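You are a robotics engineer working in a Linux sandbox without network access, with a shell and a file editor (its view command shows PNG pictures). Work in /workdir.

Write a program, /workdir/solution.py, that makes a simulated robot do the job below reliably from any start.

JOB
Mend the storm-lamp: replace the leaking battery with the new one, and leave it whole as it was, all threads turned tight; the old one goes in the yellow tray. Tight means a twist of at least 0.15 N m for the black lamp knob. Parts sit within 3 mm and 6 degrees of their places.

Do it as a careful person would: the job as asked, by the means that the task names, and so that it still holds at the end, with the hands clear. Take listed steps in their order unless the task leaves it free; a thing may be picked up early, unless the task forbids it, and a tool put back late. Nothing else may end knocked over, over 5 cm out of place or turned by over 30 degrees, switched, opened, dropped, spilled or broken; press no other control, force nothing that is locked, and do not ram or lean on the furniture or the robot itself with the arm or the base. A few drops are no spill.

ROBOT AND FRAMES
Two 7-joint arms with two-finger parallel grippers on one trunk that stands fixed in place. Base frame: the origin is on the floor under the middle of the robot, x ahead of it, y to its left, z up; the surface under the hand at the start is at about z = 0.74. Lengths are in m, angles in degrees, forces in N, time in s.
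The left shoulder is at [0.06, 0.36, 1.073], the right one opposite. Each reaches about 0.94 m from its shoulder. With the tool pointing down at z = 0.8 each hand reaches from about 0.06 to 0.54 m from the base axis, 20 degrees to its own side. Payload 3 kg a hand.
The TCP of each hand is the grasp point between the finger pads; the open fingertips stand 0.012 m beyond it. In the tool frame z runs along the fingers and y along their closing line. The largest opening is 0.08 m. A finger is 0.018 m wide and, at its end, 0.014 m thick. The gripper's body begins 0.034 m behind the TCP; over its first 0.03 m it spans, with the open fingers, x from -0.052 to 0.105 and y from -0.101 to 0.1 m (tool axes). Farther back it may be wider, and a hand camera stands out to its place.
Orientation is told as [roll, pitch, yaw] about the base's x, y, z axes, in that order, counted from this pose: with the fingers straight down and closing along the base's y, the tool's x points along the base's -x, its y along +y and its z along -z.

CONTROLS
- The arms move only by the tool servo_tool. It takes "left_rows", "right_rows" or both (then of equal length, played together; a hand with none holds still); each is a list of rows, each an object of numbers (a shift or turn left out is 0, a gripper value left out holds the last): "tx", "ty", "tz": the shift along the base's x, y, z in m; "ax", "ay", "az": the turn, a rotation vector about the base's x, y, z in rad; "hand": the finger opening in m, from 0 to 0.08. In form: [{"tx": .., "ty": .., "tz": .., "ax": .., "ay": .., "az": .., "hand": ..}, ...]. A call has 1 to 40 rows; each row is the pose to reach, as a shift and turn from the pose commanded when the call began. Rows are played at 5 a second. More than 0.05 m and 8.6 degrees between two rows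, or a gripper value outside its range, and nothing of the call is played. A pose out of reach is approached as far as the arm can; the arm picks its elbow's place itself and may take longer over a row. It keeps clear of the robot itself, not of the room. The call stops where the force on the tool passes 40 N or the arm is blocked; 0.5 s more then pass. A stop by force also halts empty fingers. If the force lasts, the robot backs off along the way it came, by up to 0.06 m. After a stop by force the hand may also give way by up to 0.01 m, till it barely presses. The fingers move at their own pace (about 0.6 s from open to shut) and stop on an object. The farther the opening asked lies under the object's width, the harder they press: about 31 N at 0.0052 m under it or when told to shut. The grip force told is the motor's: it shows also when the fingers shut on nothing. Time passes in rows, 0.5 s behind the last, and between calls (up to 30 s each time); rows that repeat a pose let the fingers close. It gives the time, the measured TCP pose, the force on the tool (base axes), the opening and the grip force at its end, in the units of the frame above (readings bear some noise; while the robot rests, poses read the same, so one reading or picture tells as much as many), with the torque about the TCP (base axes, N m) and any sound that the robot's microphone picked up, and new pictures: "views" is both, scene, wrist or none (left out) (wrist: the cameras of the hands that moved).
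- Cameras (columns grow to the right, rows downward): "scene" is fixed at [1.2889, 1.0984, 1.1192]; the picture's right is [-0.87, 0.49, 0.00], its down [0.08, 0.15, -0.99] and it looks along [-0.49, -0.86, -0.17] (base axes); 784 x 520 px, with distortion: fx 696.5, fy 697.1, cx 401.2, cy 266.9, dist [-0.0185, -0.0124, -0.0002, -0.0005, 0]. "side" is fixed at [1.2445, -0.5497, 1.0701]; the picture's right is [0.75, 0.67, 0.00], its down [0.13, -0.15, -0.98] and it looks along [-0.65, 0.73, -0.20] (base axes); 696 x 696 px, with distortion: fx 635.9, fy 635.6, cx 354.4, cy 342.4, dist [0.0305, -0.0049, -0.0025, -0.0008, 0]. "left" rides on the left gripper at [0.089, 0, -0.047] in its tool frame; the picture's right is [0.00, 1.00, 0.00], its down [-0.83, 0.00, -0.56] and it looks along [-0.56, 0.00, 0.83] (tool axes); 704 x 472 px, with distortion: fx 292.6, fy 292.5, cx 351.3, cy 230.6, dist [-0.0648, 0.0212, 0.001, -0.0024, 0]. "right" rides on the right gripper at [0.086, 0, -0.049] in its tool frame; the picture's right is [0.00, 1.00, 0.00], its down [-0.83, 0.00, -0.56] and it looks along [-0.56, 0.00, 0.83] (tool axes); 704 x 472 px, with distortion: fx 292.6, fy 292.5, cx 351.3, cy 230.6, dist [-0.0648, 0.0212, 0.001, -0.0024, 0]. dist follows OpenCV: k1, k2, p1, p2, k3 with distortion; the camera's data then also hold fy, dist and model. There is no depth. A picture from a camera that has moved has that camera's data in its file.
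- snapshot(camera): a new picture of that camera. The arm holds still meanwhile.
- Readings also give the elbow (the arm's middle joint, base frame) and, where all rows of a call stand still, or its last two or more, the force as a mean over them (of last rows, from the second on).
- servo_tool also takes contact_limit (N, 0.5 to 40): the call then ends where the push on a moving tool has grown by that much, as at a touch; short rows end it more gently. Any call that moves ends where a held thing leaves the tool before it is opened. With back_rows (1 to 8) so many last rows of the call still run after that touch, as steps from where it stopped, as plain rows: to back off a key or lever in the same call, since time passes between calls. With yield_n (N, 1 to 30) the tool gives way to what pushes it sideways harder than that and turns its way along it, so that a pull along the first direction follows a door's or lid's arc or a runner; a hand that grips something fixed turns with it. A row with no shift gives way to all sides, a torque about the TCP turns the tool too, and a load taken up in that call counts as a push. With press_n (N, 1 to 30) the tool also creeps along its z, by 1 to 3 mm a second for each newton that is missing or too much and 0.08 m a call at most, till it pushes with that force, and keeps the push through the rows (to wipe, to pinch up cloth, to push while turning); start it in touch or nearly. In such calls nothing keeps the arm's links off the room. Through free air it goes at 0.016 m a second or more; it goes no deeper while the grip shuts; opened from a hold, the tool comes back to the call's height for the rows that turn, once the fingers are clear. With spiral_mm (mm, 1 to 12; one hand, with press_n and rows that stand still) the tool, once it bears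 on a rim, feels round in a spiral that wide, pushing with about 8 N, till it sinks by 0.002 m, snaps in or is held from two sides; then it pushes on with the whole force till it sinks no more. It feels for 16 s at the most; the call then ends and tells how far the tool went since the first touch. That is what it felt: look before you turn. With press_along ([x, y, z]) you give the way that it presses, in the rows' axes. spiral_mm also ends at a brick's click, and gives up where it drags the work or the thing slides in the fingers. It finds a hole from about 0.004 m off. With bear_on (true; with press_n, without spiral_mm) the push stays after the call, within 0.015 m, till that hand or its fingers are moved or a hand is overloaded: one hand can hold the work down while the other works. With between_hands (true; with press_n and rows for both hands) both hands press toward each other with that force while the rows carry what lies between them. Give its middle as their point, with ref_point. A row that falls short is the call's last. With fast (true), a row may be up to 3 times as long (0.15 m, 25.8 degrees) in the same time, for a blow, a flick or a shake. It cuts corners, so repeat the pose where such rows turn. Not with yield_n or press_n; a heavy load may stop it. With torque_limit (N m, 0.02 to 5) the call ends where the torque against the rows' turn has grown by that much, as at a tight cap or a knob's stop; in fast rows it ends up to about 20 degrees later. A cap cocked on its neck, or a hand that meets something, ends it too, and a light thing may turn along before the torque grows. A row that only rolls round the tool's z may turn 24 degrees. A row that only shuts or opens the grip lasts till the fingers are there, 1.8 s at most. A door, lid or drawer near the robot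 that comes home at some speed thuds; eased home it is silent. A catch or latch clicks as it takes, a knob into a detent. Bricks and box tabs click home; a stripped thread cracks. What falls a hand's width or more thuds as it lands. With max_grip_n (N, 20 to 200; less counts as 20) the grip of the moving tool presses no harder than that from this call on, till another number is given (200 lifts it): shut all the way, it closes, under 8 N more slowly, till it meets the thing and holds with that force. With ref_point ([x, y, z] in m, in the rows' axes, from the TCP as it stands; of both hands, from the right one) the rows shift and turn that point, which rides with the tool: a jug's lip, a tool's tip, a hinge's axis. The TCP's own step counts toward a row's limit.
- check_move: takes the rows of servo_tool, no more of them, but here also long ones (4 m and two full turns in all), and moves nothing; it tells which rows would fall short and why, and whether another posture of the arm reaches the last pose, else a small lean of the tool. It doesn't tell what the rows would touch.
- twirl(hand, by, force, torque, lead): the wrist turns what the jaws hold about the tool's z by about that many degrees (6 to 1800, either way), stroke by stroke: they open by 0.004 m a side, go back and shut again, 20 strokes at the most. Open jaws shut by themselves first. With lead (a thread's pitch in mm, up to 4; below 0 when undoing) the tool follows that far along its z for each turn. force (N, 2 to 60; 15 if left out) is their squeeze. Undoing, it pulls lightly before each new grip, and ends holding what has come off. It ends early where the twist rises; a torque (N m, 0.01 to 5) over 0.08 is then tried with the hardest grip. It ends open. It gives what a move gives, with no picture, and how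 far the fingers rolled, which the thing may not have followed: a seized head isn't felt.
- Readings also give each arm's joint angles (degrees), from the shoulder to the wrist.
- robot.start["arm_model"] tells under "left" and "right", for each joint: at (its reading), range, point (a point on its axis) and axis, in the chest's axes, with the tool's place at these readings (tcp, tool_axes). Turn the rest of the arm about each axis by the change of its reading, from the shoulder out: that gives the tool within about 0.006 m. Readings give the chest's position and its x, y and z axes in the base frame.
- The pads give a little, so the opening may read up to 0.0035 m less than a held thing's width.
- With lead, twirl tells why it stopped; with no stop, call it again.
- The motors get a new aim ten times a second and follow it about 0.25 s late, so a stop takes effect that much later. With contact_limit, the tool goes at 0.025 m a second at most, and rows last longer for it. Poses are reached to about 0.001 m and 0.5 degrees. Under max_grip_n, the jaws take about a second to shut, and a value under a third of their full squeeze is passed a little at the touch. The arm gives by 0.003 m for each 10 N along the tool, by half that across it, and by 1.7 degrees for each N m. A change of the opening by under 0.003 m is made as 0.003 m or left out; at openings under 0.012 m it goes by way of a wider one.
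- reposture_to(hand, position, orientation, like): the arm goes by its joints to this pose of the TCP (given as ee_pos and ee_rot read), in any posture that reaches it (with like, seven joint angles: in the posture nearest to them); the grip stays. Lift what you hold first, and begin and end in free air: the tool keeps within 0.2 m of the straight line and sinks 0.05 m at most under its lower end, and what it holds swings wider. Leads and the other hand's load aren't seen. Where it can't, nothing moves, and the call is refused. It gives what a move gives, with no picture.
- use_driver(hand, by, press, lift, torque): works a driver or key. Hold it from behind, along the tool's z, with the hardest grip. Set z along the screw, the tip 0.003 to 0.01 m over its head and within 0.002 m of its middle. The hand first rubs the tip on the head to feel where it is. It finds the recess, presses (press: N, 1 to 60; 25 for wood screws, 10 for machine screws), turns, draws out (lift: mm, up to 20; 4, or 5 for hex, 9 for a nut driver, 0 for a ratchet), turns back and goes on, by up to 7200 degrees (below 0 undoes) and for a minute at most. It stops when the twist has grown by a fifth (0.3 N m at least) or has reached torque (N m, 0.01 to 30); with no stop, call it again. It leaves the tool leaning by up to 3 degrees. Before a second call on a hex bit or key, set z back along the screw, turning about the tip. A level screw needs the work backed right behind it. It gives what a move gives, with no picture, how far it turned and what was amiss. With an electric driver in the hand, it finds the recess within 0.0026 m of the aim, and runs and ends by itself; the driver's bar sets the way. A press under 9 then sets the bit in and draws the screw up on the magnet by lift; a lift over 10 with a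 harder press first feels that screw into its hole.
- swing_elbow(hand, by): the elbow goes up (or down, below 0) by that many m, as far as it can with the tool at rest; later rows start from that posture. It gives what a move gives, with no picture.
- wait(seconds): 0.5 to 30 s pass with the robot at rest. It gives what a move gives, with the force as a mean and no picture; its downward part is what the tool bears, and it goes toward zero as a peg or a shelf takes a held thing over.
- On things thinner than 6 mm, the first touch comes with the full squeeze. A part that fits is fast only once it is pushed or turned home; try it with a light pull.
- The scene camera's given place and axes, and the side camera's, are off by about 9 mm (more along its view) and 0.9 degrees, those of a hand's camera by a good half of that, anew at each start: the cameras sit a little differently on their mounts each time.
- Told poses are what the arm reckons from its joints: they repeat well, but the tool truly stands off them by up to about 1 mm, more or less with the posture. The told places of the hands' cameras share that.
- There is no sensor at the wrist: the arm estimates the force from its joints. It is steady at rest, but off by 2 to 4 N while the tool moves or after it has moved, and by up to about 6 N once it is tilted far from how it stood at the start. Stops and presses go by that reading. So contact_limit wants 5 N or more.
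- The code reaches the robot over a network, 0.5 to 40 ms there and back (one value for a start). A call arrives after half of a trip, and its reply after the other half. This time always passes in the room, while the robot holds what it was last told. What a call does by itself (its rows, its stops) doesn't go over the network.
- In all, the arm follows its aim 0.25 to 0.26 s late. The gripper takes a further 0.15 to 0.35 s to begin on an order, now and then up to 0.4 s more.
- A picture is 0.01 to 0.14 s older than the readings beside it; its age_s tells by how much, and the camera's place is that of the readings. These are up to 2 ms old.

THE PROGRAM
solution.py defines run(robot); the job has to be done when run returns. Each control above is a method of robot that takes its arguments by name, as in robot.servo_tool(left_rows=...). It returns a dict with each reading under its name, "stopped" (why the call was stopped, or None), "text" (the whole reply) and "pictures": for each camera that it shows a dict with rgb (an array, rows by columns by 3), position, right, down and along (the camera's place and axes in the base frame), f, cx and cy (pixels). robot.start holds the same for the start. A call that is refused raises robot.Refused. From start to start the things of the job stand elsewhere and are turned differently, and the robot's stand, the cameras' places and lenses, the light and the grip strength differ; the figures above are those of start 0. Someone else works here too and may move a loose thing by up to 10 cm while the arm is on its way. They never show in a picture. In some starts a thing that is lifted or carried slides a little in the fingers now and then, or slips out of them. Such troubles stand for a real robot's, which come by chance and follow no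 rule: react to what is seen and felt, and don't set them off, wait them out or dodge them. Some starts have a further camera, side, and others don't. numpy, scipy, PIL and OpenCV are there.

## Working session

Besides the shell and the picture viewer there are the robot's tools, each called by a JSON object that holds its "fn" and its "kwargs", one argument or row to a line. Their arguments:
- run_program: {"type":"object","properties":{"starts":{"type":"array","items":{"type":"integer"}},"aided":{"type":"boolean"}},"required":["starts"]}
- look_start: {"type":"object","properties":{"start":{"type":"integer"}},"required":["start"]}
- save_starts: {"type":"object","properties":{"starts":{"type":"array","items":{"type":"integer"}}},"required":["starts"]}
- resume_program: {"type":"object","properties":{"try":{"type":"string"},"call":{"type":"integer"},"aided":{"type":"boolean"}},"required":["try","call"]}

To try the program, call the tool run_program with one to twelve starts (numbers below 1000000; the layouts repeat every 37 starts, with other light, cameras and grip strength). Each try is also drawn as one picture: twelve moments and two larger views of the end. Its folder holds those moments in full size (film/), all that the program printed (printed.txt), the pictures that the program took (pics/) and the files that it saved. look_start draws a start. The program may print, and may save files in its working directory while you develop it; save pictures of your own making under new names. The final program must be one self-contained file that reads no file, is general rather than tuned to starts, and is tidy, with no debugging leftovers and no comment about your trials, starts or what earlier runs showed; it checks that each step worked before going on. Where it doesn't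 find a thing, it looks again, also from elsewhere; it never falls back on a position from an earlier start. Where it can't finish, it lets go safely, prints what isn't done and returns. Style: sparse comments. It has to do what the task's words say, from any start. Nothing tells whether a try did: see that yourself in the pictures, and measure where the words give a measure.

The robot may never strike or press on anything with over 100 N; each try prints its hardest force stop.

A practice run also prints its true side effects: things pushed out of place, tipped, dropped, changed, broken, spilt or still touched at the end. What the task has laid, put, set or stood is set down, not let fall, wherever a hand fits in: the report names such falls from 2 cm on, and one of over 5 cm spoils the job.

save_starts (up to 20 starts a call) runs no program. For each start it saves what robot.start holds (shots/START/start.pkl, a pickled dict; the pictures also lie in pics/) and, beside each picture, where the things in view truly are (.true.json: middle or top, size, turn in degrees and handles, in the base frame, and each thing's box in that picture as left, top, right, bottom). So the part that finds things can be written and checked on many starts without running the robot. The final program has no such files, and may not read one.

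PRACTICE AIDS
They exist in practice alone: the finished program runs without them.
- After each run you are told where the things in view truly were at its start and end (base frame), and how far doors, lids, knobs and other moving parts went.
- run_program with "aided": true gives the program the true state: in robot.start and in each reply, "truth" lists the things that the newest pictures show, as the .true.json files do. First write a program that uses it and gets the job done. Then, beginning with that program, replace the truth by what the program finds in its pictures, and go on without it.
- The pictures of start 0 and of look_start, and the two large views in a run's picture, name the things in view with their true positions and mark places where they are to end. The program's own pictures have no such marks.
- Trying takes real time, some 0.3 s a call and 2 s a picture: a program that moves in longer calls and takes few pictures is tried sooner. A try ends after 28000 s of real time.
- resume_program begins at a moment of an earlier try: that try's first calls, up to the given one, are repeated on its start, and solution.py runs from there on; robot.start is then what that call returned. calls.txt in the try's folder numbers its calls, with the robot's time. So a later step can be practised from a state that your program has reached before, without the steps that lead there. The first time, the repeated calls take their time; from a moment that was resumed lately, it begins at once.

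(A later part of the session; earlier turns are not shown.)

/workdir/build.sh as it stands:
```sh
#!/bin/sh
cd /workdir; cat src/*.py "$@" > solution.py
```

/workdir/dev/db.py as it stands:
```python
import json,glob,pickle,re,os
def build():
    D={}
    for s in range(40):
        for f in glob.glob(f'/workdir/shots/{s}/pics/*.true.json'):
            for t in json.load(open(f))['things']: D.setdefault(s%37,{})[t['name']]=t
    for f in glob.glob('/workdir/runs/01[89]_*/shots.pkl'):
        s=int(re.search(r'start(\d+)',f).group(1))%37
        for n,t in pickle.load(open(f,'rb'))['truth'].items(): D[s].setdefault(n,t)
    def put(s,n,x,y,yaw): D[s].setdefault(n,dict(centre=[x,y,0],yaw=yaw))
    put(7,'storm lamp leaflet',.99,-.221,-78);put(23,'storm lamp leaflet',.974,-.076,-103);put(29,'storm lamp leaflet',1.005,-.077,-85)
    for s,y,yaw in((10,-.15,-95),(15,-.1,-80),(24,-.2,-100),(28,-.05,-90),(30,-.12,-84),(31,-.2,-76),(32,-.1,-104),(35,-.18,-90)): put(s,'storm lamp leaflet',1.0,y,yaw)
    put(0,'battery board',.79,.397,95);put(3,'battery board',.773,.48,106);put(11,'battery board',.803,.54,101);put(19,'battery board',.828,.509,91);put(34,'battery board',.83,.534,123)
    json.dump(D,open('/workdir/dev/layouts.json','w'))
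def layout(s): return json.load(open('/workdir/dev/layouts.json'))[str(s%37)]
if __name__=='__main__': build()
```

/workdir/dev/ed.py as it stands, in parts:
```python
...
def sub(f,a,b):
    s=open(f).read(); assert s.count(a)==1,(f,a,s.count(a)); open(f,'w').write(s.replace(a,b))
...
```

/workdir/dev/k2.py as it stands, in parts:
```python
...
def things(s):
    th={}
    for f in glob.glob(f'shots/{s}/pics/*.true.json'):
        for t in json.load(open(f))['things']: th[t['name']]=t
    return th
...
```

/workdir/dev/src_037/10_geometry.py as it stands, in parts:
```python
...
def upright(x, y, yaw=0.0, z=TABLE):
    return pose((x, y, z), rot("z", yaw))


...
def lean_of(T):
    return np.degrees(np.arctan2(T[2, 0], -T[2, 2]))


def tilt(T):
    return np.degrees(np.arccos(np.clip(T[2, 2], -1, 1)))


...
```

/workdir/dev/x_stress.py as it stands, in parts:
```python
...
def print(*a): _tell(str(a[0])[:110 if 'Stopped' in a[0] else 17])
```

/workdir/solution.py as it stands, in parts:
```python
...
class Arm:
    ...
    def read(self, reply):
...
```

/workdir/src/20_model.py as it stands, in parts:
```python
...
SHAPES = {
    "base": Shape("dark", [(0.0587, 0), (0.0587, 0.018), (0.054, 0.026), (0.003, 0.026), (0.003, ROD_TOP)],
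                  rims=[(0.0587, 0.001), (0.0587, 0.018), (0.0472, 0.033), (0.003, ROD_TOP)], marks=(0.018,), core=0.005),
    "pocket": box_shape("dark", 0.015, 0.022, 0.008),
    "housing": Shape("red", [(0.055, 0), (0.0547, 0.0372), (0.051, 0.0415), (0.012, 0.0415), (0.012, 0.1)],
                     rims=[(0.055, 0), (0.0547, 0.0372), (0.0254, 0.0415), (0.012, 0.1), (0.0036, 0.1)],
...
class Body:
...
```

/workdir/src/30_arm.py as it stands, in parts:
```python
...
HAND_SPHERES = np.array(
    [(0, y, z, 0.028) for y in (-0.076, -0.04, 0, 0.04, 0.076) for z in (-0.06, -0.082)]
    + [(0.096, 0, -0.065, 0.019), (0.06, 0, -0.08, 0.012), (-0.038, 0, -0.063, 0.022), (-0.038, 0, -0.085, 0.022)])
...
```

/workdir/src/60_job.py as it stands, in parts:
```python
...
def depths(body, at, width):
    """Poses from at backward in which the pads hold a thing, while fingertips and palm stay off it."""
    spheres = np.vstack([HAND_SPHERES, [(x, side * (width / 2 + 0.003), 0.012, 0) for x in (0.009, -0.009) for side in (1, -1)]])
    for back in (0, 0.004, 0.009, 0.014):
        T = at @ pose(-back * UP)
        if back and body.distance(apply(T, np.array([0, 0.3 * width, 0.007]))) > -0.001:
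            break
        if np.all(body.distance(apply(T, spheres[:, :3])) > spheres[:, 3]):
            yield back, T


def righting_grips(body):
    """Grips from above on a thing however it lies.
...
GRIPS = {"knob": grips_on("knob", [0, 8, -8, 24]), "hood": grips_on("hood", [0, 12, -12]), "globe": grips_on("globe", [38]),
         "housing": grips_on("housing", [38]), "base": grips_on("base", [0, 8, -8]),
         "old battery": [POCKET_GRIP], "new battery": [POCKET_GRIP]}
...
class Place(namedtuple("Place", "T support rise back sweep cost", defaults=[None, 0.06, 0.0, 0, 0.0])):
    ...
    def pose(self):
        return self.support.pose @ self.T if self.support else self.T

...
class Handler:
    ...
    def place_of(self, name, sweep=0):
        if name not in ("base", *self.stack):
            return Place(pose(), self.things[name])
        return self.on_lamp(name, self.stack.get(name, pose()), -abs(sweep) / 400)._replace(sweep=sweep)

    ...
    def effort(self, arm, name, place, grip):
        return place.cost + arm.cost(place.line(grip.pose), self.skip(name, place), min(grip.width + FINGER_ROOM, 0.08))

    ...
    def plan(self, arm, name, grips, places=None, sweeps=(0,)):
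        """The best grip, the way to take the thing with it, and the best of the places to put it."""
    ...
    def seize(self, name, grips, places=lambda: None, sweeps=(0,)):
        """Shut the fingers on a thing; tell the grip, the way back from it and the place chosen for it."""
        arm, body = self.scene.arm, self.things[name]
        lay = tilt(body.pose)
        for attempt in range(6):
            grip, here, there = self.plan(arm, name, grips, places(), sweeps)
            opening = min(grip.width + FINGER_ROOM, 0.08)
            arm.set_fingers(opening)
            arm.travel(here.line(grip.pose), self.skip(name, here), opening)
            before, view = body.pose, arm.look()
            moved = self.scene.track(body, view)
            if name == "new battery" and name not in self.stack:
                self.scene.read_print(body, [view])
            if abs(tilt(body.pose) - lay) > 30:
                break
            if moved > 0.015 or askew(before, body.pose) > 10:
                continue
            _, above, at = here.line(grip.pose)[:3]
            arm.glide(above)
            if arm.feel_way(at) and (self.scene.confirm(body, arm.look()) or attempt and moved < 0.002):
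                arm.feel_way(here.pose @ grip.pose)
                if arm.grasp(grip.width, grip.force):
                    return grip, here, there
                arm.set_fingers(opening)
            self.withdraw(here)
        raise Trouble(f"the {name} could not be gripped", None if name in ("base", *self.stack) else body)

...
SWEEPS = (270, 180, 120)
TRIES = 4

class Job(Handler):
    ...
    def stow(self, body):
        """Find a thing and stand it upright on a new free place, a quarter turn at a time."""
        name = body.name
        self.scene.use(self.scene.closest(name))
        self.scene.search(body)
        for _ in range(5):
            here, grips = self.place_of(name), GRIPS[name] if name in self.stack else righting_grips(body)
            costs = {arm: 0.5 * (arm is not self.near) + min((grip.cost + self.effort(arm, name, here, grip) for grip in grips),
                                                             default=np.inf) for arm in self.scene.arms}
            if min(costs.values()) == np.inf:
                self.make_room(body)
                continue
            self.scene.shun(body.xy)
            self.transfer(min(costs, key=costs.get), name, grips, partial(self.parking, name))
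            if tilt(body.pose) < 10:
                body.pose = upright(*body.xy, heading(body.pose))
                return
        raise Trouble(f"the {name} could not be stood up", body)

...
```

```bash
cd /workdir/dev && cat ed.py && cp -r ../src src_041 && python - <<'E'
from ed import *
sub(J,'''    """Poses from at backward in which the pads hold a thing, while fingertips and palm stay off it."""
    spheres = np.vstack([HAND_SPHERES, [(x, side * (width / 2 + 0.003), 0.012, 0) for x in (0.009, -0.009) for side in (1, -1)]])
''','''    """Poses from at backward in which the pads hold a thing, while fingers and palm stay off it."""
    fingers = itertools.product((0.009, -0.009), (width / 2 + 0.003, -width / 2 - 0.003), np.arange(-4, 3) * 0.006, [0])
    spheres = np.vstack([HAND_SPHERES, list(fingers)])
''')
sub(J,'''        """Shut the fingers on a thing; tell the grip, the way back from it and the place chosen for it."""
        arm, body = self.scene.arm, self.things[name]
        lay = tilt(body.pose)
        for attempt in range(6):
            grip, here, there = self.plan(arm, name, grips, places(), sweeps)
''','''        """Shut the fingers on a thing; tell the grip, the way back from it and the place chosen for it.

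        With no grips given, the thing is taken however it lies.
        """
        arm, body = self.scene.arm, self.things[name]
        for attempt in range(6):
            grip, here, there = self.plan(arm, name, grips or righting_grips(body), places(), sweeps)
''')
sub(J,'''            if abs(tilt(body.pose) - lay) > 30:
''','''            if grips and tilt(body.pose) > 30:
''')
sub(J,'''            here, grips = self.place_of(name), GRIPS[name] if name in self.stack else righting_grips(body)
            costs = {arm: 0.5 * (arm is not self.near) + min((grip.cost + self.effort(arm, name, here, grip) for grip in grips),
                                                             default=np.inf) for arm in self.scene.arms}
''','''            here, grips = self.place_of(name), GRIPS[name] if name in self.stack else None
            costs = dict.fromkeys(self.scene.arms, np.inf)
            for arm, grip in itertools.product(costs, grips or righting_grips(body)):
                costs[arm] = min(costs[arm], grip.cost + self.effort(arm, name, here, grip) + 0.5 * (arm is not self.near))
''')
sub(J,'TRIES = 4','TRIES = 6')
E
cd .. && ./build.sh dev/h_log.py && cat dev/drops.py | head -60; cat dev/rec.py | head -70
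```

```text
G,M,A,V,S,J,H=['/workdir/'+f for f in ('src/10_geometry.py','src/20_model.py','src/30_arm.py','src/40_vision.py','src/50_scene.py','src/60_job.py','dev/h_log.py')]
def sub(f,a,b):
    s=open(f).read(); assert s.count(a)==1,(f,a,s.count(a)); open(f,'w').write(s.replace(a,b))
def cut(f,a,b,new):
    s=open(f).read(); i=s.index(a); j=s.index(b,i) if b else len(s); open(f,'w').write(s[:i]+new+s[j:])
"""resting poses (in the base's frame, pocket along +x) of a battery dropped over the pocket; own crude model"""
import mujoco,numpy as np,pickle
from scipy.spatial.transform import Rotation
ring=''.join(f'<geom type="box" size=".0015 .007 .0035" pos="{.0487*np.cos(a)} {.0487*np.sin(a)} .0295" euler="0 0 {np.degrees(a)}"/>' for a in np.arange(24)*np.pi/12)
walls=''.join(f'<geom type="box" size=".00075 .022 .004" pos="{.024+s*.0143} 0 .03"/><geom type="box" size=".015 .00075 .004" pos=".024 {s*.0213} .03"/>' for s in (1,-1))
m=mujoco.MjModel.from_xml_string(f'''<mujoco><option timestep=".0005" cone="elliptic"/><default><geom friction=".6" solref=".004 .6"/></default><worldbody><geom type="plane" size="1 1 1"/>
<geom type="cylinder" size=".0587 .009" pos="0 0 .009"/><geom type="cylinder" size=".055 .013" pos="0 0 .013"/><geom type="cylinder" size=".003 .091" pos="0 0 .091"/>{ring}{walls}
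<body><freejoint/><geom type="box" size=".013 .02 .017" pos="0 0 .017" mass=".06"/></body></worldbody></mujoco>''')
d=mujoco.MjData(m); rng=np.random.default_rng(0); out=[]
for k in range(300):
    mujoco.mj_resetData(m,d); d.qpos[:3]=[.024+abs(rng.normal(0,.002)),rng.normal(0,.003),.026+rng.uniform(.012,.07)]
    d.qpos[3:]=Rotation.from_rotvec(rng.normal(0,.1,3)).as_quat()[[3,0,1,2]]; d.qvel[:]=np.r_[rng.normal(0,.03,3),rng.normal(0,4,3)]
    mujoco.mj_step(m,d,3000); T=np.eye(4); T[:3,:3]=d.xmat[1].reshape(3,3); T[:3,3]=d.xpos[1]; out.append(T)
out=np.array(out); pickle.dump(out,open('/tmp/drops.pkl','wb'))
mid=out[:,:3,3]+.017*out[:,:3,2]; on=np.hypot(*mid[:,:2].T)<.06; t=np.degrees(np.arccos(np.clip(out[:,2,2],-1,1)))
print('on base',on.mean(),'seated',(on&(t<3)&(mid[:,2]<.045)).mean(),np.histogram(t[on],range(0,181,10))[0],np.histogram(t[~on],range(0,181,10))[0])
from vlib import *
import fake
def job_of(n):
    d=pickle.load(open(f'/tmp/state{n}.pkl','rb')); R=fake.Fake(n); job=Job(R); R.job=job; sc=job.scene; vars(sc).update(d['scene']); job.reserved=d['reserved']
    job.things.update({k:Body(k,T) for k,T in d['bodies'].items()}); job.stack.clear(); job.stack.update(d['stack']); job.near=sc.arm=sc.closest('base'); return job
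if __name__=='__main__':
    D=pickle.load(open('/tmp/drops.pkl','rb')); res=[]; name='old battery'; t0=time.time()
    for k,T in list(enumerate(D))[int(sys.argv[1])::2]:
        mid=apply(T,.017*UP); on=norm(mid[:2])<.06
        if tilt(T)<3 and on and mid[2]<.045: continue
        job=job_of(k%37); job.stack.pop(name); b=job.things[name]; b.pose=job.things['pocket'].pose@inverse(POCKET)@T
        grips=righting_grips(b); here=job.place_of(name); c=np.inf
        for arm in job.scene.arms:
            c=min((g.cost+job.effort(arm,name,here,g) for g in grips),default=np.inf)
            if c<np.inf: break
        res.append((on,c<np.inf,c<3))
        if c==np.inf: print(k,'L',k%37,'on' if on else 'off',(mid*1000).round(),'tilt',round(tilt(T)),'z of axes',T[2,:3],'radial',T[0,:3])
    r=np.array(res); print('on',r[r[:,0]].sum(0),'off',(~r[:,0]).sum(),r[~r[:,0]].sum(0),time.time()-t0)
```

```bash
cd /workdir/dev && ls /tmp/drops.pkl /tmp/state0.pkl; (python rec.py 0 > /tmp/r0.txt 2>&1 &) ; python rec.py 1 > /tmp/r1.txt 2>&1; sleep 5; cat /tmp/r0.txt /tmp/r1.txt; python - <<'E'
from vlib import *
for name in SHAPES:
    if len(SHAPES[name].rests)>1:
        for r in SHAPES[name].rests:
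            b=Body(name,upright(.6,0)@r); g=righting_grips(b)
            print(name,round(tilt(r)),len(g),sorted({(round(lean_of(x.pose)),round(lean_of(b.pose@x.pose)),round(tilt(x.rest)),round(x.cost,1)) for x in g},key=lambda x:x[-1])[:4])
E
```

```text
/tmp/drops.pkl
/tmp/state0.pkl
48 L 11 on [28.  2. 50.] tilt 21 z of axes [0.25 0.25 0.94] radial [ 0.82  0.46 -0.34]
132 L 21 off [96. 66. 13.] tilt 90 z of axes [1. 0. 0.] radial [ 0.   -0.71 -0.71]
188 L 3 on [ 20. -27.  54.] tilt 88 z of axes [-0.03  1.    0.03] radial [-0.65 -0.   -0.76]
on [121 119 117] off 28 [ 0 27 23] 81.20404434204102
25 L 25 on [ 18. -35.  54.] tilt 92 z of axes [ 0.01  1.   -0.03] radial [0.94 0.   0.34]
181 L 33 on [ 14. -32.  54.] tilt 91 z of axes [-0.03  1.   -0.01] radial [ 0.35  0.   -0.94]
on [126 124 123] off 24 [ 0 24 17] 86.2338879108429
housing 0 960 [(0, 0, 0, np.float64(0.0)), (10, 10, 0, np.float64(0.1)), (-20, -20, 0, np.float64(0.1)), (-10, -10, 0, np.float64(0.1))]
housing 90 160 [(50, -40, 0, np.float64(0.3)), (60, -30, 10, np.float64(0.4)), (50, -40, 0, np.float64(0.4)), (70, -20, 20, np.float64(0.5))]
housing 124 72 [(-70, 54, 39, np.float64(1.1)), (-80, 44, 49, np.float64(1.3)), (-70, 54, 39, np.float64(1.3)), (80, -44, 30, np.float64(1.3))]
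globe 0 960 [(0, 0, 0, np.float64(0.0)), (10, 10, 0, np.float64(0.1)), (-20, -20, 0, np.float64(0.1)), (-10, -10, 0, np.float64(0.1))]
globe 90 440 [(-130, -40, 180, np.float64(0.3)), (50, -40, 0, np.float64(0.3)), (-130, -40, 180, np.float64(0.4)), (50, -40, 0, np.float64(0.4))]
hood 0 312 [(0, 0, 0, np.float64(0.0)), (-10, -10, 0, np.float64(0.1)), (10, 10, 0, np.float64(0.1)), (10, 10, 0, np.float64(0.2))]
hood 142 0 []
hood 180 0 []
knob 0 720 [(0, 0, 0, np.float64(0.0)), (10, 10, 0, np.float64(0.1)), (-20, -20, 0, np.float64(0.1)), (-10, -10, 0, np.float64(0.1))]
knob 69 348 [(50, -19, 0, np.float64(0.1)), (40, -29, 0, np.float64(0.2)), (30, -39, 0, np.float64(0.3)), (60, -9, 10, np.float64(0.3))]
knob 90 254 [(50, -40, 0, np.float64(0.3)), (60, -30, 10, np.float64(0.4)), (50, -40, 0, np.float64(0.4)), (70, -20, 20, np.float64(0.5))]
knob 180 247 [(130, -50, 80, np.float64(1.9)), (140, -40, 90, np.float64(2.1)), (150, -30, 100, np.float64(2.2)), (-130, 50, 99, np.float64(2.3))]
old battery 0 324 [(0, 0, 0, np.float64(0.0)), (-20, -20, 0, np.float64(0.1)), (10, 10, 0, np.float64(0.1)), (20, 20, 0, np.float64(0.1))]
old battery 90 328 [(-130, -40, 180, np.float64(0.3)), (50, -40, 0, np.float64(0.3)), (60, -30, 10, np.float64(0.4)), (-120, -30, 170, np.float64(0.4))]
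old battery 90 336 [(-130, -40, 180, np.float64(0.3)), (50, -40, 0, np.float64(0.3)), (60, -30, 10, np.float64(0.4)), (-120, -30, 170, np.float64(0.4))]
new battery 0 160 [(0, 0, 0, np.float64(0.0)), (10, 10, 0, np.float64(0.1)), (-20, -20, 0, np.float64(0.1)), (-10, -10, 0, np.float64(0.1))]
new battery 90 164 [(50, -40, 0, np.float64(0.3)), (60, -30, 10, np.float64(0.4)), (50, -40, 0, np.float64(0.4)), (70, -20, 20, np.float64(0.5))]
new battery 90 168 [(50, -40, 0, np.float64(0.3)), (60, -30, 10, np.float64(0.4)), (50, -40, 0, np.float64(0.4)), (70, -20, 20, np.float64(0.5))]
```

```bash
cd /workdir/dev && (python fake.py $(seq 0 18) > /tmp/f0.txt 2>&1 &) ; timeout 570 python fake.py $(seq 19 36) > /tmp/f1.txt 2>&1; sleep 8; cut -c1-150 /tmp/f0.txt | tail -40; cut -c1-150 /tmp/f1.txt | tail -40
```

```text
0 ok 341 calls 19 s [3, 3, 1, 0, 0, 1, 3, 1, 1, 0, 2, 1, 0, 2, 0] [] 
      kno270:0.4 kno270:0.4 kno:0.47>0.2 hoo:0.03>0.01 glo:0.13>0.09 hou:0.31>0.14 bas50:0.21 old:0.09>0.39 old*:0.2>0.61 new:0.6>0.07 new:0.09>0.09 b
1 ok 345 calls 21 s [3, 2, 1, 0, 0, 1, 4, 1, 1, 1, 0, 1, 1, 3, 0] [] 
      kno270:0.4 kno270:0.4 kno:0.47>0.03 hoo:0.03>0.03 glo:0.13>0.04 hou:0.31>0.0 bas-80:0.21 old:0.17>0.41 old*:0.28>0.59 new:0.11>0.2 new:0.67>0.17
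2 ok 342 calls 23 s [3, 2, 1, 1, 0, 2, 4, 3, 1, 1, 1, 1, 2, 2, 1] [] 
      kno270:0.63 kno270:0.63 kno/-8:0.51>0.12 hoo:0.06>0.09 glo:0.18>0.06 hou:0.38>0.19 bas40/-8:0.26 old:0.23>0.66 old*:0.45>0.67 new:0.14>0.02 new:
3 ok 319 calls 23 s [3, 3, 1, 1, 3, 0, 3, 2, 0, 3, 0, 1, 1, 3, 0] [] 
      kno270:0.42 kno270:0.42 kno:0.49>0.11 hoo:0.06>0.1 glo:0.15>0.14 hou:0.33>0.28 old:0.34>0.19+ old*:0.07>0.79 new:0.33>0.4 new:0.75>0.34 hou:0.28
4 ok 322 calls 21 s [2, 3, 3, 1, 1, 0, 3, 1, 0, 2, 0, 1, 1, 3, 0] [] 
      kno270:0.39 kno270:0.39 kno:0.46>0.21 hoo:0.01>0.38 glo:0.12>0.02 hou:0.29>0.16 old:0.09>0.15 old*:0.14>0.62 new:0.06>0.08 new:0.12>0.09 hou:0.1
5 ok 357 calls 33 s [2, 3, 4, 3, 3, 2, 2, 4, 1, 2, 2, 1, 1, 3, 1] [] 
      kno270:0.42 kno270:0.42 kno:0.5>0.29 hoo:0.06>0.36 glo:0.17>0.5 hou:0.33>0.15+ bas10:0.24 old:0.16>0.12 old*:0.1>0.81 new:0.92>0.08 new:0.31>0.1
6 ok 320 calls 19 s [3, 3, 1, 1, 1, 0, 3, 2, 0, 1, 0, 1, 1, 2, 0] [] 
      kno270:0.4 kno270:0.4 kno:0.47>0.1 hoo:0.03>0.06 glo:0.13>0.01 hou:0.31>0.0 old:0.09>0.8 old*:0.15>0.63 new:0.77>0.16 new:0.31>0.09 hou:0.1>0.35
7 ok 322 calls 17 s [2, 2, 1, 0, 1, 2, 2, 1, 0, 1, 1, 1, 1, 2, 0] [] 
      kno270:0.39 kno270:0.39 kno:0.46>0.01 hoo:0.01>0.03 glo:0.12>0.04 hou:0.29>0.05 old:0.13>0.09 old*:0.05>0.62 new:0.17>0.14 new:0.23>0.13 hou:0.1
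8 ok 357 calls 25 s [4, 3, 1, 0, 3, 1, 4, 2, 1, 1, 1, 1, 1, 2, 0] [] 
      kno270:0.39 kno270:0.39 kno:0.46>0.12 hoo:0.01>0.05 glo:0.12>0.02 hou:0.29>0.18 bas30:0.21 old:0.07>0.17 old*:0.63>0.66 new:0.3>0.2 new:0.15>0.0
9 ok 318 calls 17 s [4, 2, 1, 0, 0, 0, 3, 1, 0, 1, 0, 1, 1, 2, 0] [] 
      kno270:0.39 kno270:0.39 kno:0.46>0.06 hoo:0.02>0.03 glo:0.13>0.11 hou:0.3>0.01 old:0.37>0.33 old*:0.27>0.62 new:0.19>0.07 new:0.25>0.37 hou:0.1>
10 ok 355 calls 17 s [2, 2, 1, 0, 0, 1, 2, 2, 1, 1, 1, 1, 1, 2, 0] [] 
      kno270:0.4 kno270:0.4 kno:0.47>0.11 hoo:0.03>0.0 glo:0.13>0.0 hou:0.31>0.03 bas-40:0.22 old:0.1>0.12 old*:0.08>0.59 new:0.84>0.1 new:0.13>0.1 ba
11 ok 345 calls 23 s [3, 2, 1, 1, 1, 1, 3, 3, 1, 1, 0, 2, 1, 2, 1] [] 
      kno270:0.45 kno270:0.45 kno:0.52>0.24 hoo:0.09>0.03 glo:0.16>0.1 hou:0.34>0.02+ bas70:0.27 old:0.14>0.43 old*:0.28>0.73 new:0.45>0.22 new:0.37>0
12 ok 349 calls 20 s [3, 2, 1, 0, 0, 1, 3, 2, 1, 1, 0, 1, 1, 2, 1] [] 
      kno270:0.53 kno270:0.53 kno:0.6>0.18 hoo:0.16>0.02 glo:0.16>0.06 hou:0.34>0.06 bas80:0.35 old:0.13>0.15+ old*:0.16>0.62 new:0.42>0.27 new:0.37>0
13 ok 327 calls 19 s [2, 3, 1, 0, 1, 0, 3, 2, 0, 1, 1, 1, 1, 3, 0] [] 
      kno270:0.39 kno270:0.39 kno:0.46>0.12 hoo:0.01>0.01 glo:0.13>0.09 hou:0.3>0.0 old:0.12>0.35 old*:0.08>0.6 new:0.3>0.22 new:0.26>0.12 hou:0.1>0.3
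14 ok 354 calls 24 s [3, 2, 1, 1, 3, 2, 3, 2, 1, 3, 0, 1, 1, 2, 1] [] 
      kno270:0.47 kno270:0.47 kno:0.54>0.18 hoo:0.1>0.15 glo:0.15>0.15 hou:0.34>0.26 bas90:0.28 old:0.12>0.27 old*:0.14>0.67 new:0.3>0.19 new:0.17>0.1
15 ok 354 calls 17 s [2, 2, 1, 0, 0, 1, 2, 2, 1, 1, 0, 1, 1, 2, 0] [] 
      kno270:0.4 kno270:0.4 kno:0.47>0.03 hoo:0.03>0.01 glo:0.13>0.01 hou:0.3>0.01 bas-50:0.21 old:0.09>0.17 old*:0.05>0.56 new:0.25>0.09 new:0.17>0.0
19 ok 323 calls 23 s [5, 2, 1, 1, 2, 1, 3, 2, 0, 2, 1, 1, 1, 1, 1] [] 
      kno270:0.59 kno270:0.59 kno/8:0.51>0.13 hoo:0.25>0.11 glo:0.16>0.05 hou:0.35>0.16 old:0.14>0.25 old*:0.19>0.69 new:0.81>0.54 new:0.37>0.14 hou:0
20 ok 316 calls 17 s [2, 2, 1, 1, 1, 0, 3, 2, 0, 0, 0, 1, 1, 3, 0] [] 
      kno270:0.39 kno270:0.39 kno:0.46>0.09 hoo:0.02>0.01 glo:0.13>0.01 hou:0.3>0.06 old:0.07>0.16 old*:0.11>0.68 new:0.34>0.2 new:0.6>0.07 hou:0.11>0
21 ok 321 calls 23 s [3, 3, 1, 1, 1, 1, 3, 3, 0, 3, 0, 1, 1, 3, 0] [] 
      kno270:0.39 kno270:0.39 kno:0.46>0.04 hoo:0.01>0.01 glo:0.12>0.02 hou:0.3>0.12 old:0.07>0.19 old*:0.11>0.65 new:0.72>0.14 new:0.29>0.07 hou:0.15
22 ok 330 calls 19 s [2, 3, 1, 1, 1, 0, 3, 3, 0, 1, 1, 1, 1, 3, 0] [] 
      kno270:0.39 kno270:0.39 kno:0.46>0.07 hoo:0.01>0.03 glo:0.12>0.05 hou:0.29>0.0 old:0.15>0.4 old*:0.11>0.7 new:0.31>0.27 new:0.4>0.15 hou:0.1>0.3
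23 ok 368 calls 20 s [2, 3, 1, 1, 1, 1, 3, 2, 1, 1, 0, 1, 1, 3, 0] [] 
      kno270:0.39 kno270:0.39 kno:0.46>0.1 hoo:0.01>0.04 glo:0.12>0.01 hou:0.29>0.02 bas30:0.21 old:0.07>0.2 old*:0.05>0.54 new:0.41>0.07 new:0.2>0.07
24 ok 345 calls 17 s [2, 2, 1, 0, 0, 1, 2, 1, 1, 1, 1, 1, 1, 3, 0] [] 
      kno270:0.41 kno270:0.41 kno:0.48>0.09 hoo:0.04>0.0 glo:0.13>0.03 hou:0.32>0.01 bas-80:0.22 old:0.1>0.18 old*:0.08>0.53 new:0.54>0.08 new:0.18>0.
25 ok 312 calls 23 s [5, 3, 1, 0, 1, 0, 6, 1, 0, 0, 0, 1, 3, 2, 1] [] 
      kno270:0.68 kno270:0.68 kno/-8:0.51>0.15 hoo:0.06>0.03 glo:0.16>0.06 hou:0.36>0.19 old:0.14>0.42 old*:0.62>0.76 new:0.15>0.06 new:0.17>0.14 hou:
26 ok 321 calls 18 s [3, 2, 1, 0, 1, 0, 3, 1, 0, 1, 1, 1, 1, 2, 1] [] 
      kno270:0.48 kno270:0.48 kno:0.55>0.06 hoo:0.11>0.06 glo:0.16>0.06 hou:0.34>0.1 old:0.12>0.23 old*:0.06>0.66 new:0.61>0.4 new:0.33>0.12 hou:0.1>0
27 ok 342 calls 19 s [3, 2, 1, 0, 1, 1, 3, 2, 1, 1, 0, 1, 1, 2, 1] [] 
      kno270:0.46 kno270:0.46 kno:0.53>0.1 hoo:0.1>0.04 glo:0.17>0.0 hou:0.34>0.03 bas60:0.28 old:0.15>0.17 old*:0.14>1.0 new:0.19>0.12 new:0.22>0.15 
28 ok 332 calls 17 s [2, 2, 1, 0, 0, 0, 2, 2, 0, 1, 0, 1, 1, 2, 0] [] 
      kno270:0.39 kno270:0.39 kno:0.46>0.02 hoo:0.02>0.02 glo:0.12>0.04 hou:0.3>0.06 old:0.15>0.16 old*:0.05>0.53 new:0.22>0.08 new:0.16>0.15 hou:0.1>
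29 ok 333 calls 17 s [2, 2, 1, 1, 1, 1, 2, 2, 0, 1, 1, 1, 1, 2, 0] [] 
      kno270:0.39 kno270:0.39 kno:0.46>0.05 hoo:0.02>0.1 glo:0.13>0.01 hou:0.3>0.05 old:0.46>0.11 old*:0.07>0.59 new:0.1>0.09 new:0.22>0.46 hou:0.1>0.
30 ok 335 calls 16 s [2, 2, 1, 0, 1, 0, 2, 2, 0, 1, 0, 1, 1, 3, 0] [] 
      kno270:0.4 kno270:0.4 kno:0.48>0.01 hoo:0.04>0.02 glo:0.13>0.03 hou:0.31>0.05 old:0.1>0.14 old*:0.05>0.69 new:0.1>0.07 new:0.14>0.1 hou:0.1>0.36
31 ok 329 calls 17 s [2, 3, 1, 1, 1, 0, 3, 2, 0, 1, 0, 1, 1, 3, 0] [] 
      kno270:0.39 kno270:0.39 kno:0.46>0.06 hoo:0.01>0.01 glo:0.12>0.2 hou:0.29>0.03 old:0.06>0.16 old*:0.07>0.62 new:0.27>0.06 new:0.2>0.06 hou:0.1>0
32 ok 339 calls 16 s [2, 3, 1, 0, 1, 0, 2, 1, 0, 1, 0, 1, 1, 2, 0] [] 
      kno270:0.39 kno270:0.39 kno:0.46>0.01 hoo:0.01>0.0 glo:0.12>0.0 hou:0.29>0.02 old:0.12>0.24 old*:0.05>0.64 new:0.05>0.09 new:0.24>0.1 hou:0.1>0.
33 ok 331 calls 24 s [3, 3, 1, 1, 3, 0, 4, 3, 0, 2, 0, 1, 1, 3, 0] [] 
      kno270:0.39 kno270:0.39 kno:0.46>0.22 hoo:0.02>0.14 glo:0.13>0.11 hou:0.3>0.31 old:0.24>0.2 old*:0.25>0.6 new:0.65>0.22 new:0.2>0.24 hou:0.31>0.
34 ok 321 calls 18 s [3, 2, 1, 1, 1, 0, 3, 2, 0, 1, 0, 1, 1, 2, 1] [] 
      kno270:0.49 kno270:0.49 kno:0.56>0.19 hoo:0.12>0.38 glo:0.16>0.1 hou:0.34>0.02+ old:0.16>0.15 old*:0.23>0.95 new:0.63>0.11 new:0.3>0.16 hou:0.1>
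35 ok 330 calls 16 s [2, 2, 1, 0, 1, 0, 2, 2, 0, 1, 1, 1, 1, 2, 0] [] 
      kno270:0.39 kno270:0.39 kno:0.46>0.07 hoo:0.02>0.01 glo:0.13>0.0 hou:0.3>0.01 old:0.16>0.13 old*:0.08>0.61 new:0.05>0.1 new:0.13>0.16 hou:0.1>0.
36 ok 327 calls 17 s [2, 3, 1, 0, 1, 0, 2, 2, 0, 1, 0, 1, 1, 2, 0] [] 
      kno270:0.39 kno270:0.39 kno:0.46>0.05 hoo:0.02>0.02 glo:0.13>0.06 hou:0.3>0.01 old:0.12>0.18 old*:0.13>0.61 new:0.64>0.18 new:0.25>0.12 hou:0.1>
```

```bash
cd /workdir && tail -8 /tmp/f0.txt | cut -c1-100; ./build.sh; awk 'length>120{print FILENAME":"FNR": "length}' src/*.py | wc -l; awk 'length>120{print FILENAME":"FNR": "$0}' src/*.py; python -m pyflakes solution.py; python - <<'E'
import re,ast,collections
s=open('solution.py').read(); t=ast.parse(s)
names=set()
for n in ast.walk(t):
    if isinstance(n,(ast.FunctionDef,ast.ClassDef)): names.add(n.name)
    if isinstance(n,ast.Name) and isinstance(n.ctx,ast.Store): names.add(n.id)
    if isinstance(n,ast.Attribute) and isinstance(n.ctx,ast.Store): names.add(n.attr)
    if isinstance(n,ast.arg): names.add(n.arg)
print([n for n in names if len(re.findall(r'\b'+n+r'\b',s))<2])
# locals never read
for f in ast.walk(t):
    if isinstance(f,ast.FunctionDef):
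        st={n.id for n in ast.walk(f) if isinstance(n,ast.Name) and isinstance(n.ctx,ast.Store)}|{a.arg for a in f.args.args}
        ld={n.id for n in ast.walk(f) if isinstance(n,ast.Name) and isinstance(n.ctx,ast.Load)}
        if st-ld-{'_','self'}: print(f.name,st-ld)
E
```

```text
13 ok 327 calls 19 s [2, 3, 1, 0, 1, 0, 3, 2, 0, 1, 1, 1, 1, 3, 0] [] 
      kno270:0.39 kno270:0.39 kno:0.46>0.12 hoo:0.01>0.01 glo:0.13>0.09 hou:0.3>0.0 old:0.12>0.35 ol
14 ok 354 calls 24 s [3, 2, 1, 1, 3, 2, 3, 2, 1, 3, 0, 1, 1, 2, 1] [] 
      kno270:0.47 kno270:0.47 kno:0.54>0.18 hoo:0.1>0.15 glo:0.15>0.15 hou:0.34>0.26 bas90:0.28 old:
15 ok 354 calls 17 s [2, 2, 1, 0, 0, 1, 2, 2, 1, 1, 0, 1, 1, 2, 0] [] 
      kno270:0.4 kno270:0.4 kno:0.47>0.03 hoo:0.03>0.01 glo:0.13>0.01 hou:0.3>0.01 bas-50:0.21 old:0
16 ok 346 calls 18 s [2, 2, 1, 0, 1, 1, 2, 2, 1, 1, 0, 1, 1, 2, 1] [] 
      kno270:0.45 kno270:0.45 kno:0.52>0.15 hoo:0.08>0.08 glo:0.16>0.11 hou:0.35>0.01 bas70:0.27 old
23
src/20_model.py:130:                   rims=[(0.0587, 0.001), (0.0587, 0.018), (0.0472, 0.033), (0.003, ROD_TOP)], marks=(0.018,), core=0.005),
src/20_model.py:138:     "hood": Shape("red", [(0.025, 0), (0.025, 0.007), (0.047, 0.007), (0.047, 0.0093), (0.0149, 0.02), (0.0149, 0.0346)],
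src/20_model.py:204:         """Bare places for a thing, each with a cost for a tight fit, for a near edge and for lying in reserved space."""
src/30_arm.py:94:         self.home = pose((self.kin.shoulder * [1, 1, 0] + rot("z", REST_ANGLE * self.outward) @ (0.35, 0, 1.22)), tool(0))
src/30_arm.py:158:         if not len(q) or not len(self.kin.solve(line[-1], step)) or self.hand_gap(line[-1], skip, opening) < self.LEAST_GAP:
src/40_vision.py:38:         self.told = pose(picture["position"], rotmat(rotvec(np.array([picture[k] for k in ("right", "down", "along")]).T)))
src/40_vision.py:104:         normal *= np.sign(np.sum(normal * (uv - self.project(points + 0.02 * (inner - points))[0]), -1) + 1e-12)[:, None]
src/40_vision.py:189:     peaks = np.argwhere((scores == ndimage.maximum_filter(scores, 5, mode=("wrap", "nearest", "nearest"))) & (scores > 0))
src/40_vision.py:206:         cv2.polylines(strokes, [np.round(np.array(line)[:, ::-1] / 1000 / cell + [13, 21]).astype(np.int32)], False, 1, 2)
src/40_vision.py:235:     top = cv2.fillConvexPoly(np.zeros(bare.shape, np.uint8), cv2.convexHull(np.argwhere(bare)[:, ::-1].astype(np.int32)), 1)
src/50_scene.py:79:         found = candidates(key.name, shifted(rest, -rest[:3, 3] * [1, 1, 0]), views, self.others(*[b.name for b in group]),
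src/50_scene.py:100:                    if name in self.bodies and np.all((self.bodies[name].xy > area[0]) & (self.bodies[name].xy < area[1]))]
src/50_scene.py:160:         """Turn a battery's frame so that the print is on its top and reads along x, as it does outward in the pocket."""
src/60_job.py:21:     return [Grip(pose(height * UP, tool(yaw, lean)), width, force, abs(lean - leans[0]) / (60 if len(widths) == 1 else 200))
src/60_job.py:22:             for lean in leans for yaw, width in zip(range(0, 360, 15 if len(widths) == 1 else 90), itertools.cycle(widths))]
src/60_job.py:64: GRIPS = {"knob": grips_on("knob", [0, 8, -8, 24]), "hood": grips_on("hood", [0, 12, -12]), "globe": grips_on("globe", [38]),
src/60_job.py:212:         """The held thing's way to a place: on the lamp as it is seen to sit in the hand, elsewhere only raised by its slide."""
src/60_job.py:287:         """A place where a battery changes between the grip for the pocket and a grip from above, to or from the ends."""
src/60_job.py:311:         costs = {yaw: self.effort(self.near, "old battery", self.pocket(yaw), POCKET_GRIP) for yaw in range(-180, 180, 10)}
src/60_job.py:326:             + [(*T[:2, 3], TABLE + 0.09, 0.125) for T in (bench.pose, self.things["tray"].pose, self.things["new battery"].pose)])
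src/60_job.py:420:                 fit(scene.lamp, [v for v in views if v.arm is arm], [], SLIDING if arm is near else FIXED, reach, calibrate=True)
src/60_job.py:494:                           lambda: [self.on_lamp(name, turned(self.scene.seat(name), yaw), 1.0 * (yaw != 0 and name != "knob"))
src/60_job.py:543:                 costs[arm] = min(costs[arm], grip.cost + self.effort(arm, name, here, grip) + 0.5 * (arm is not self.near))
[]
turn_base {'grip', '_'}
python3.13: No module named pyflakes
```

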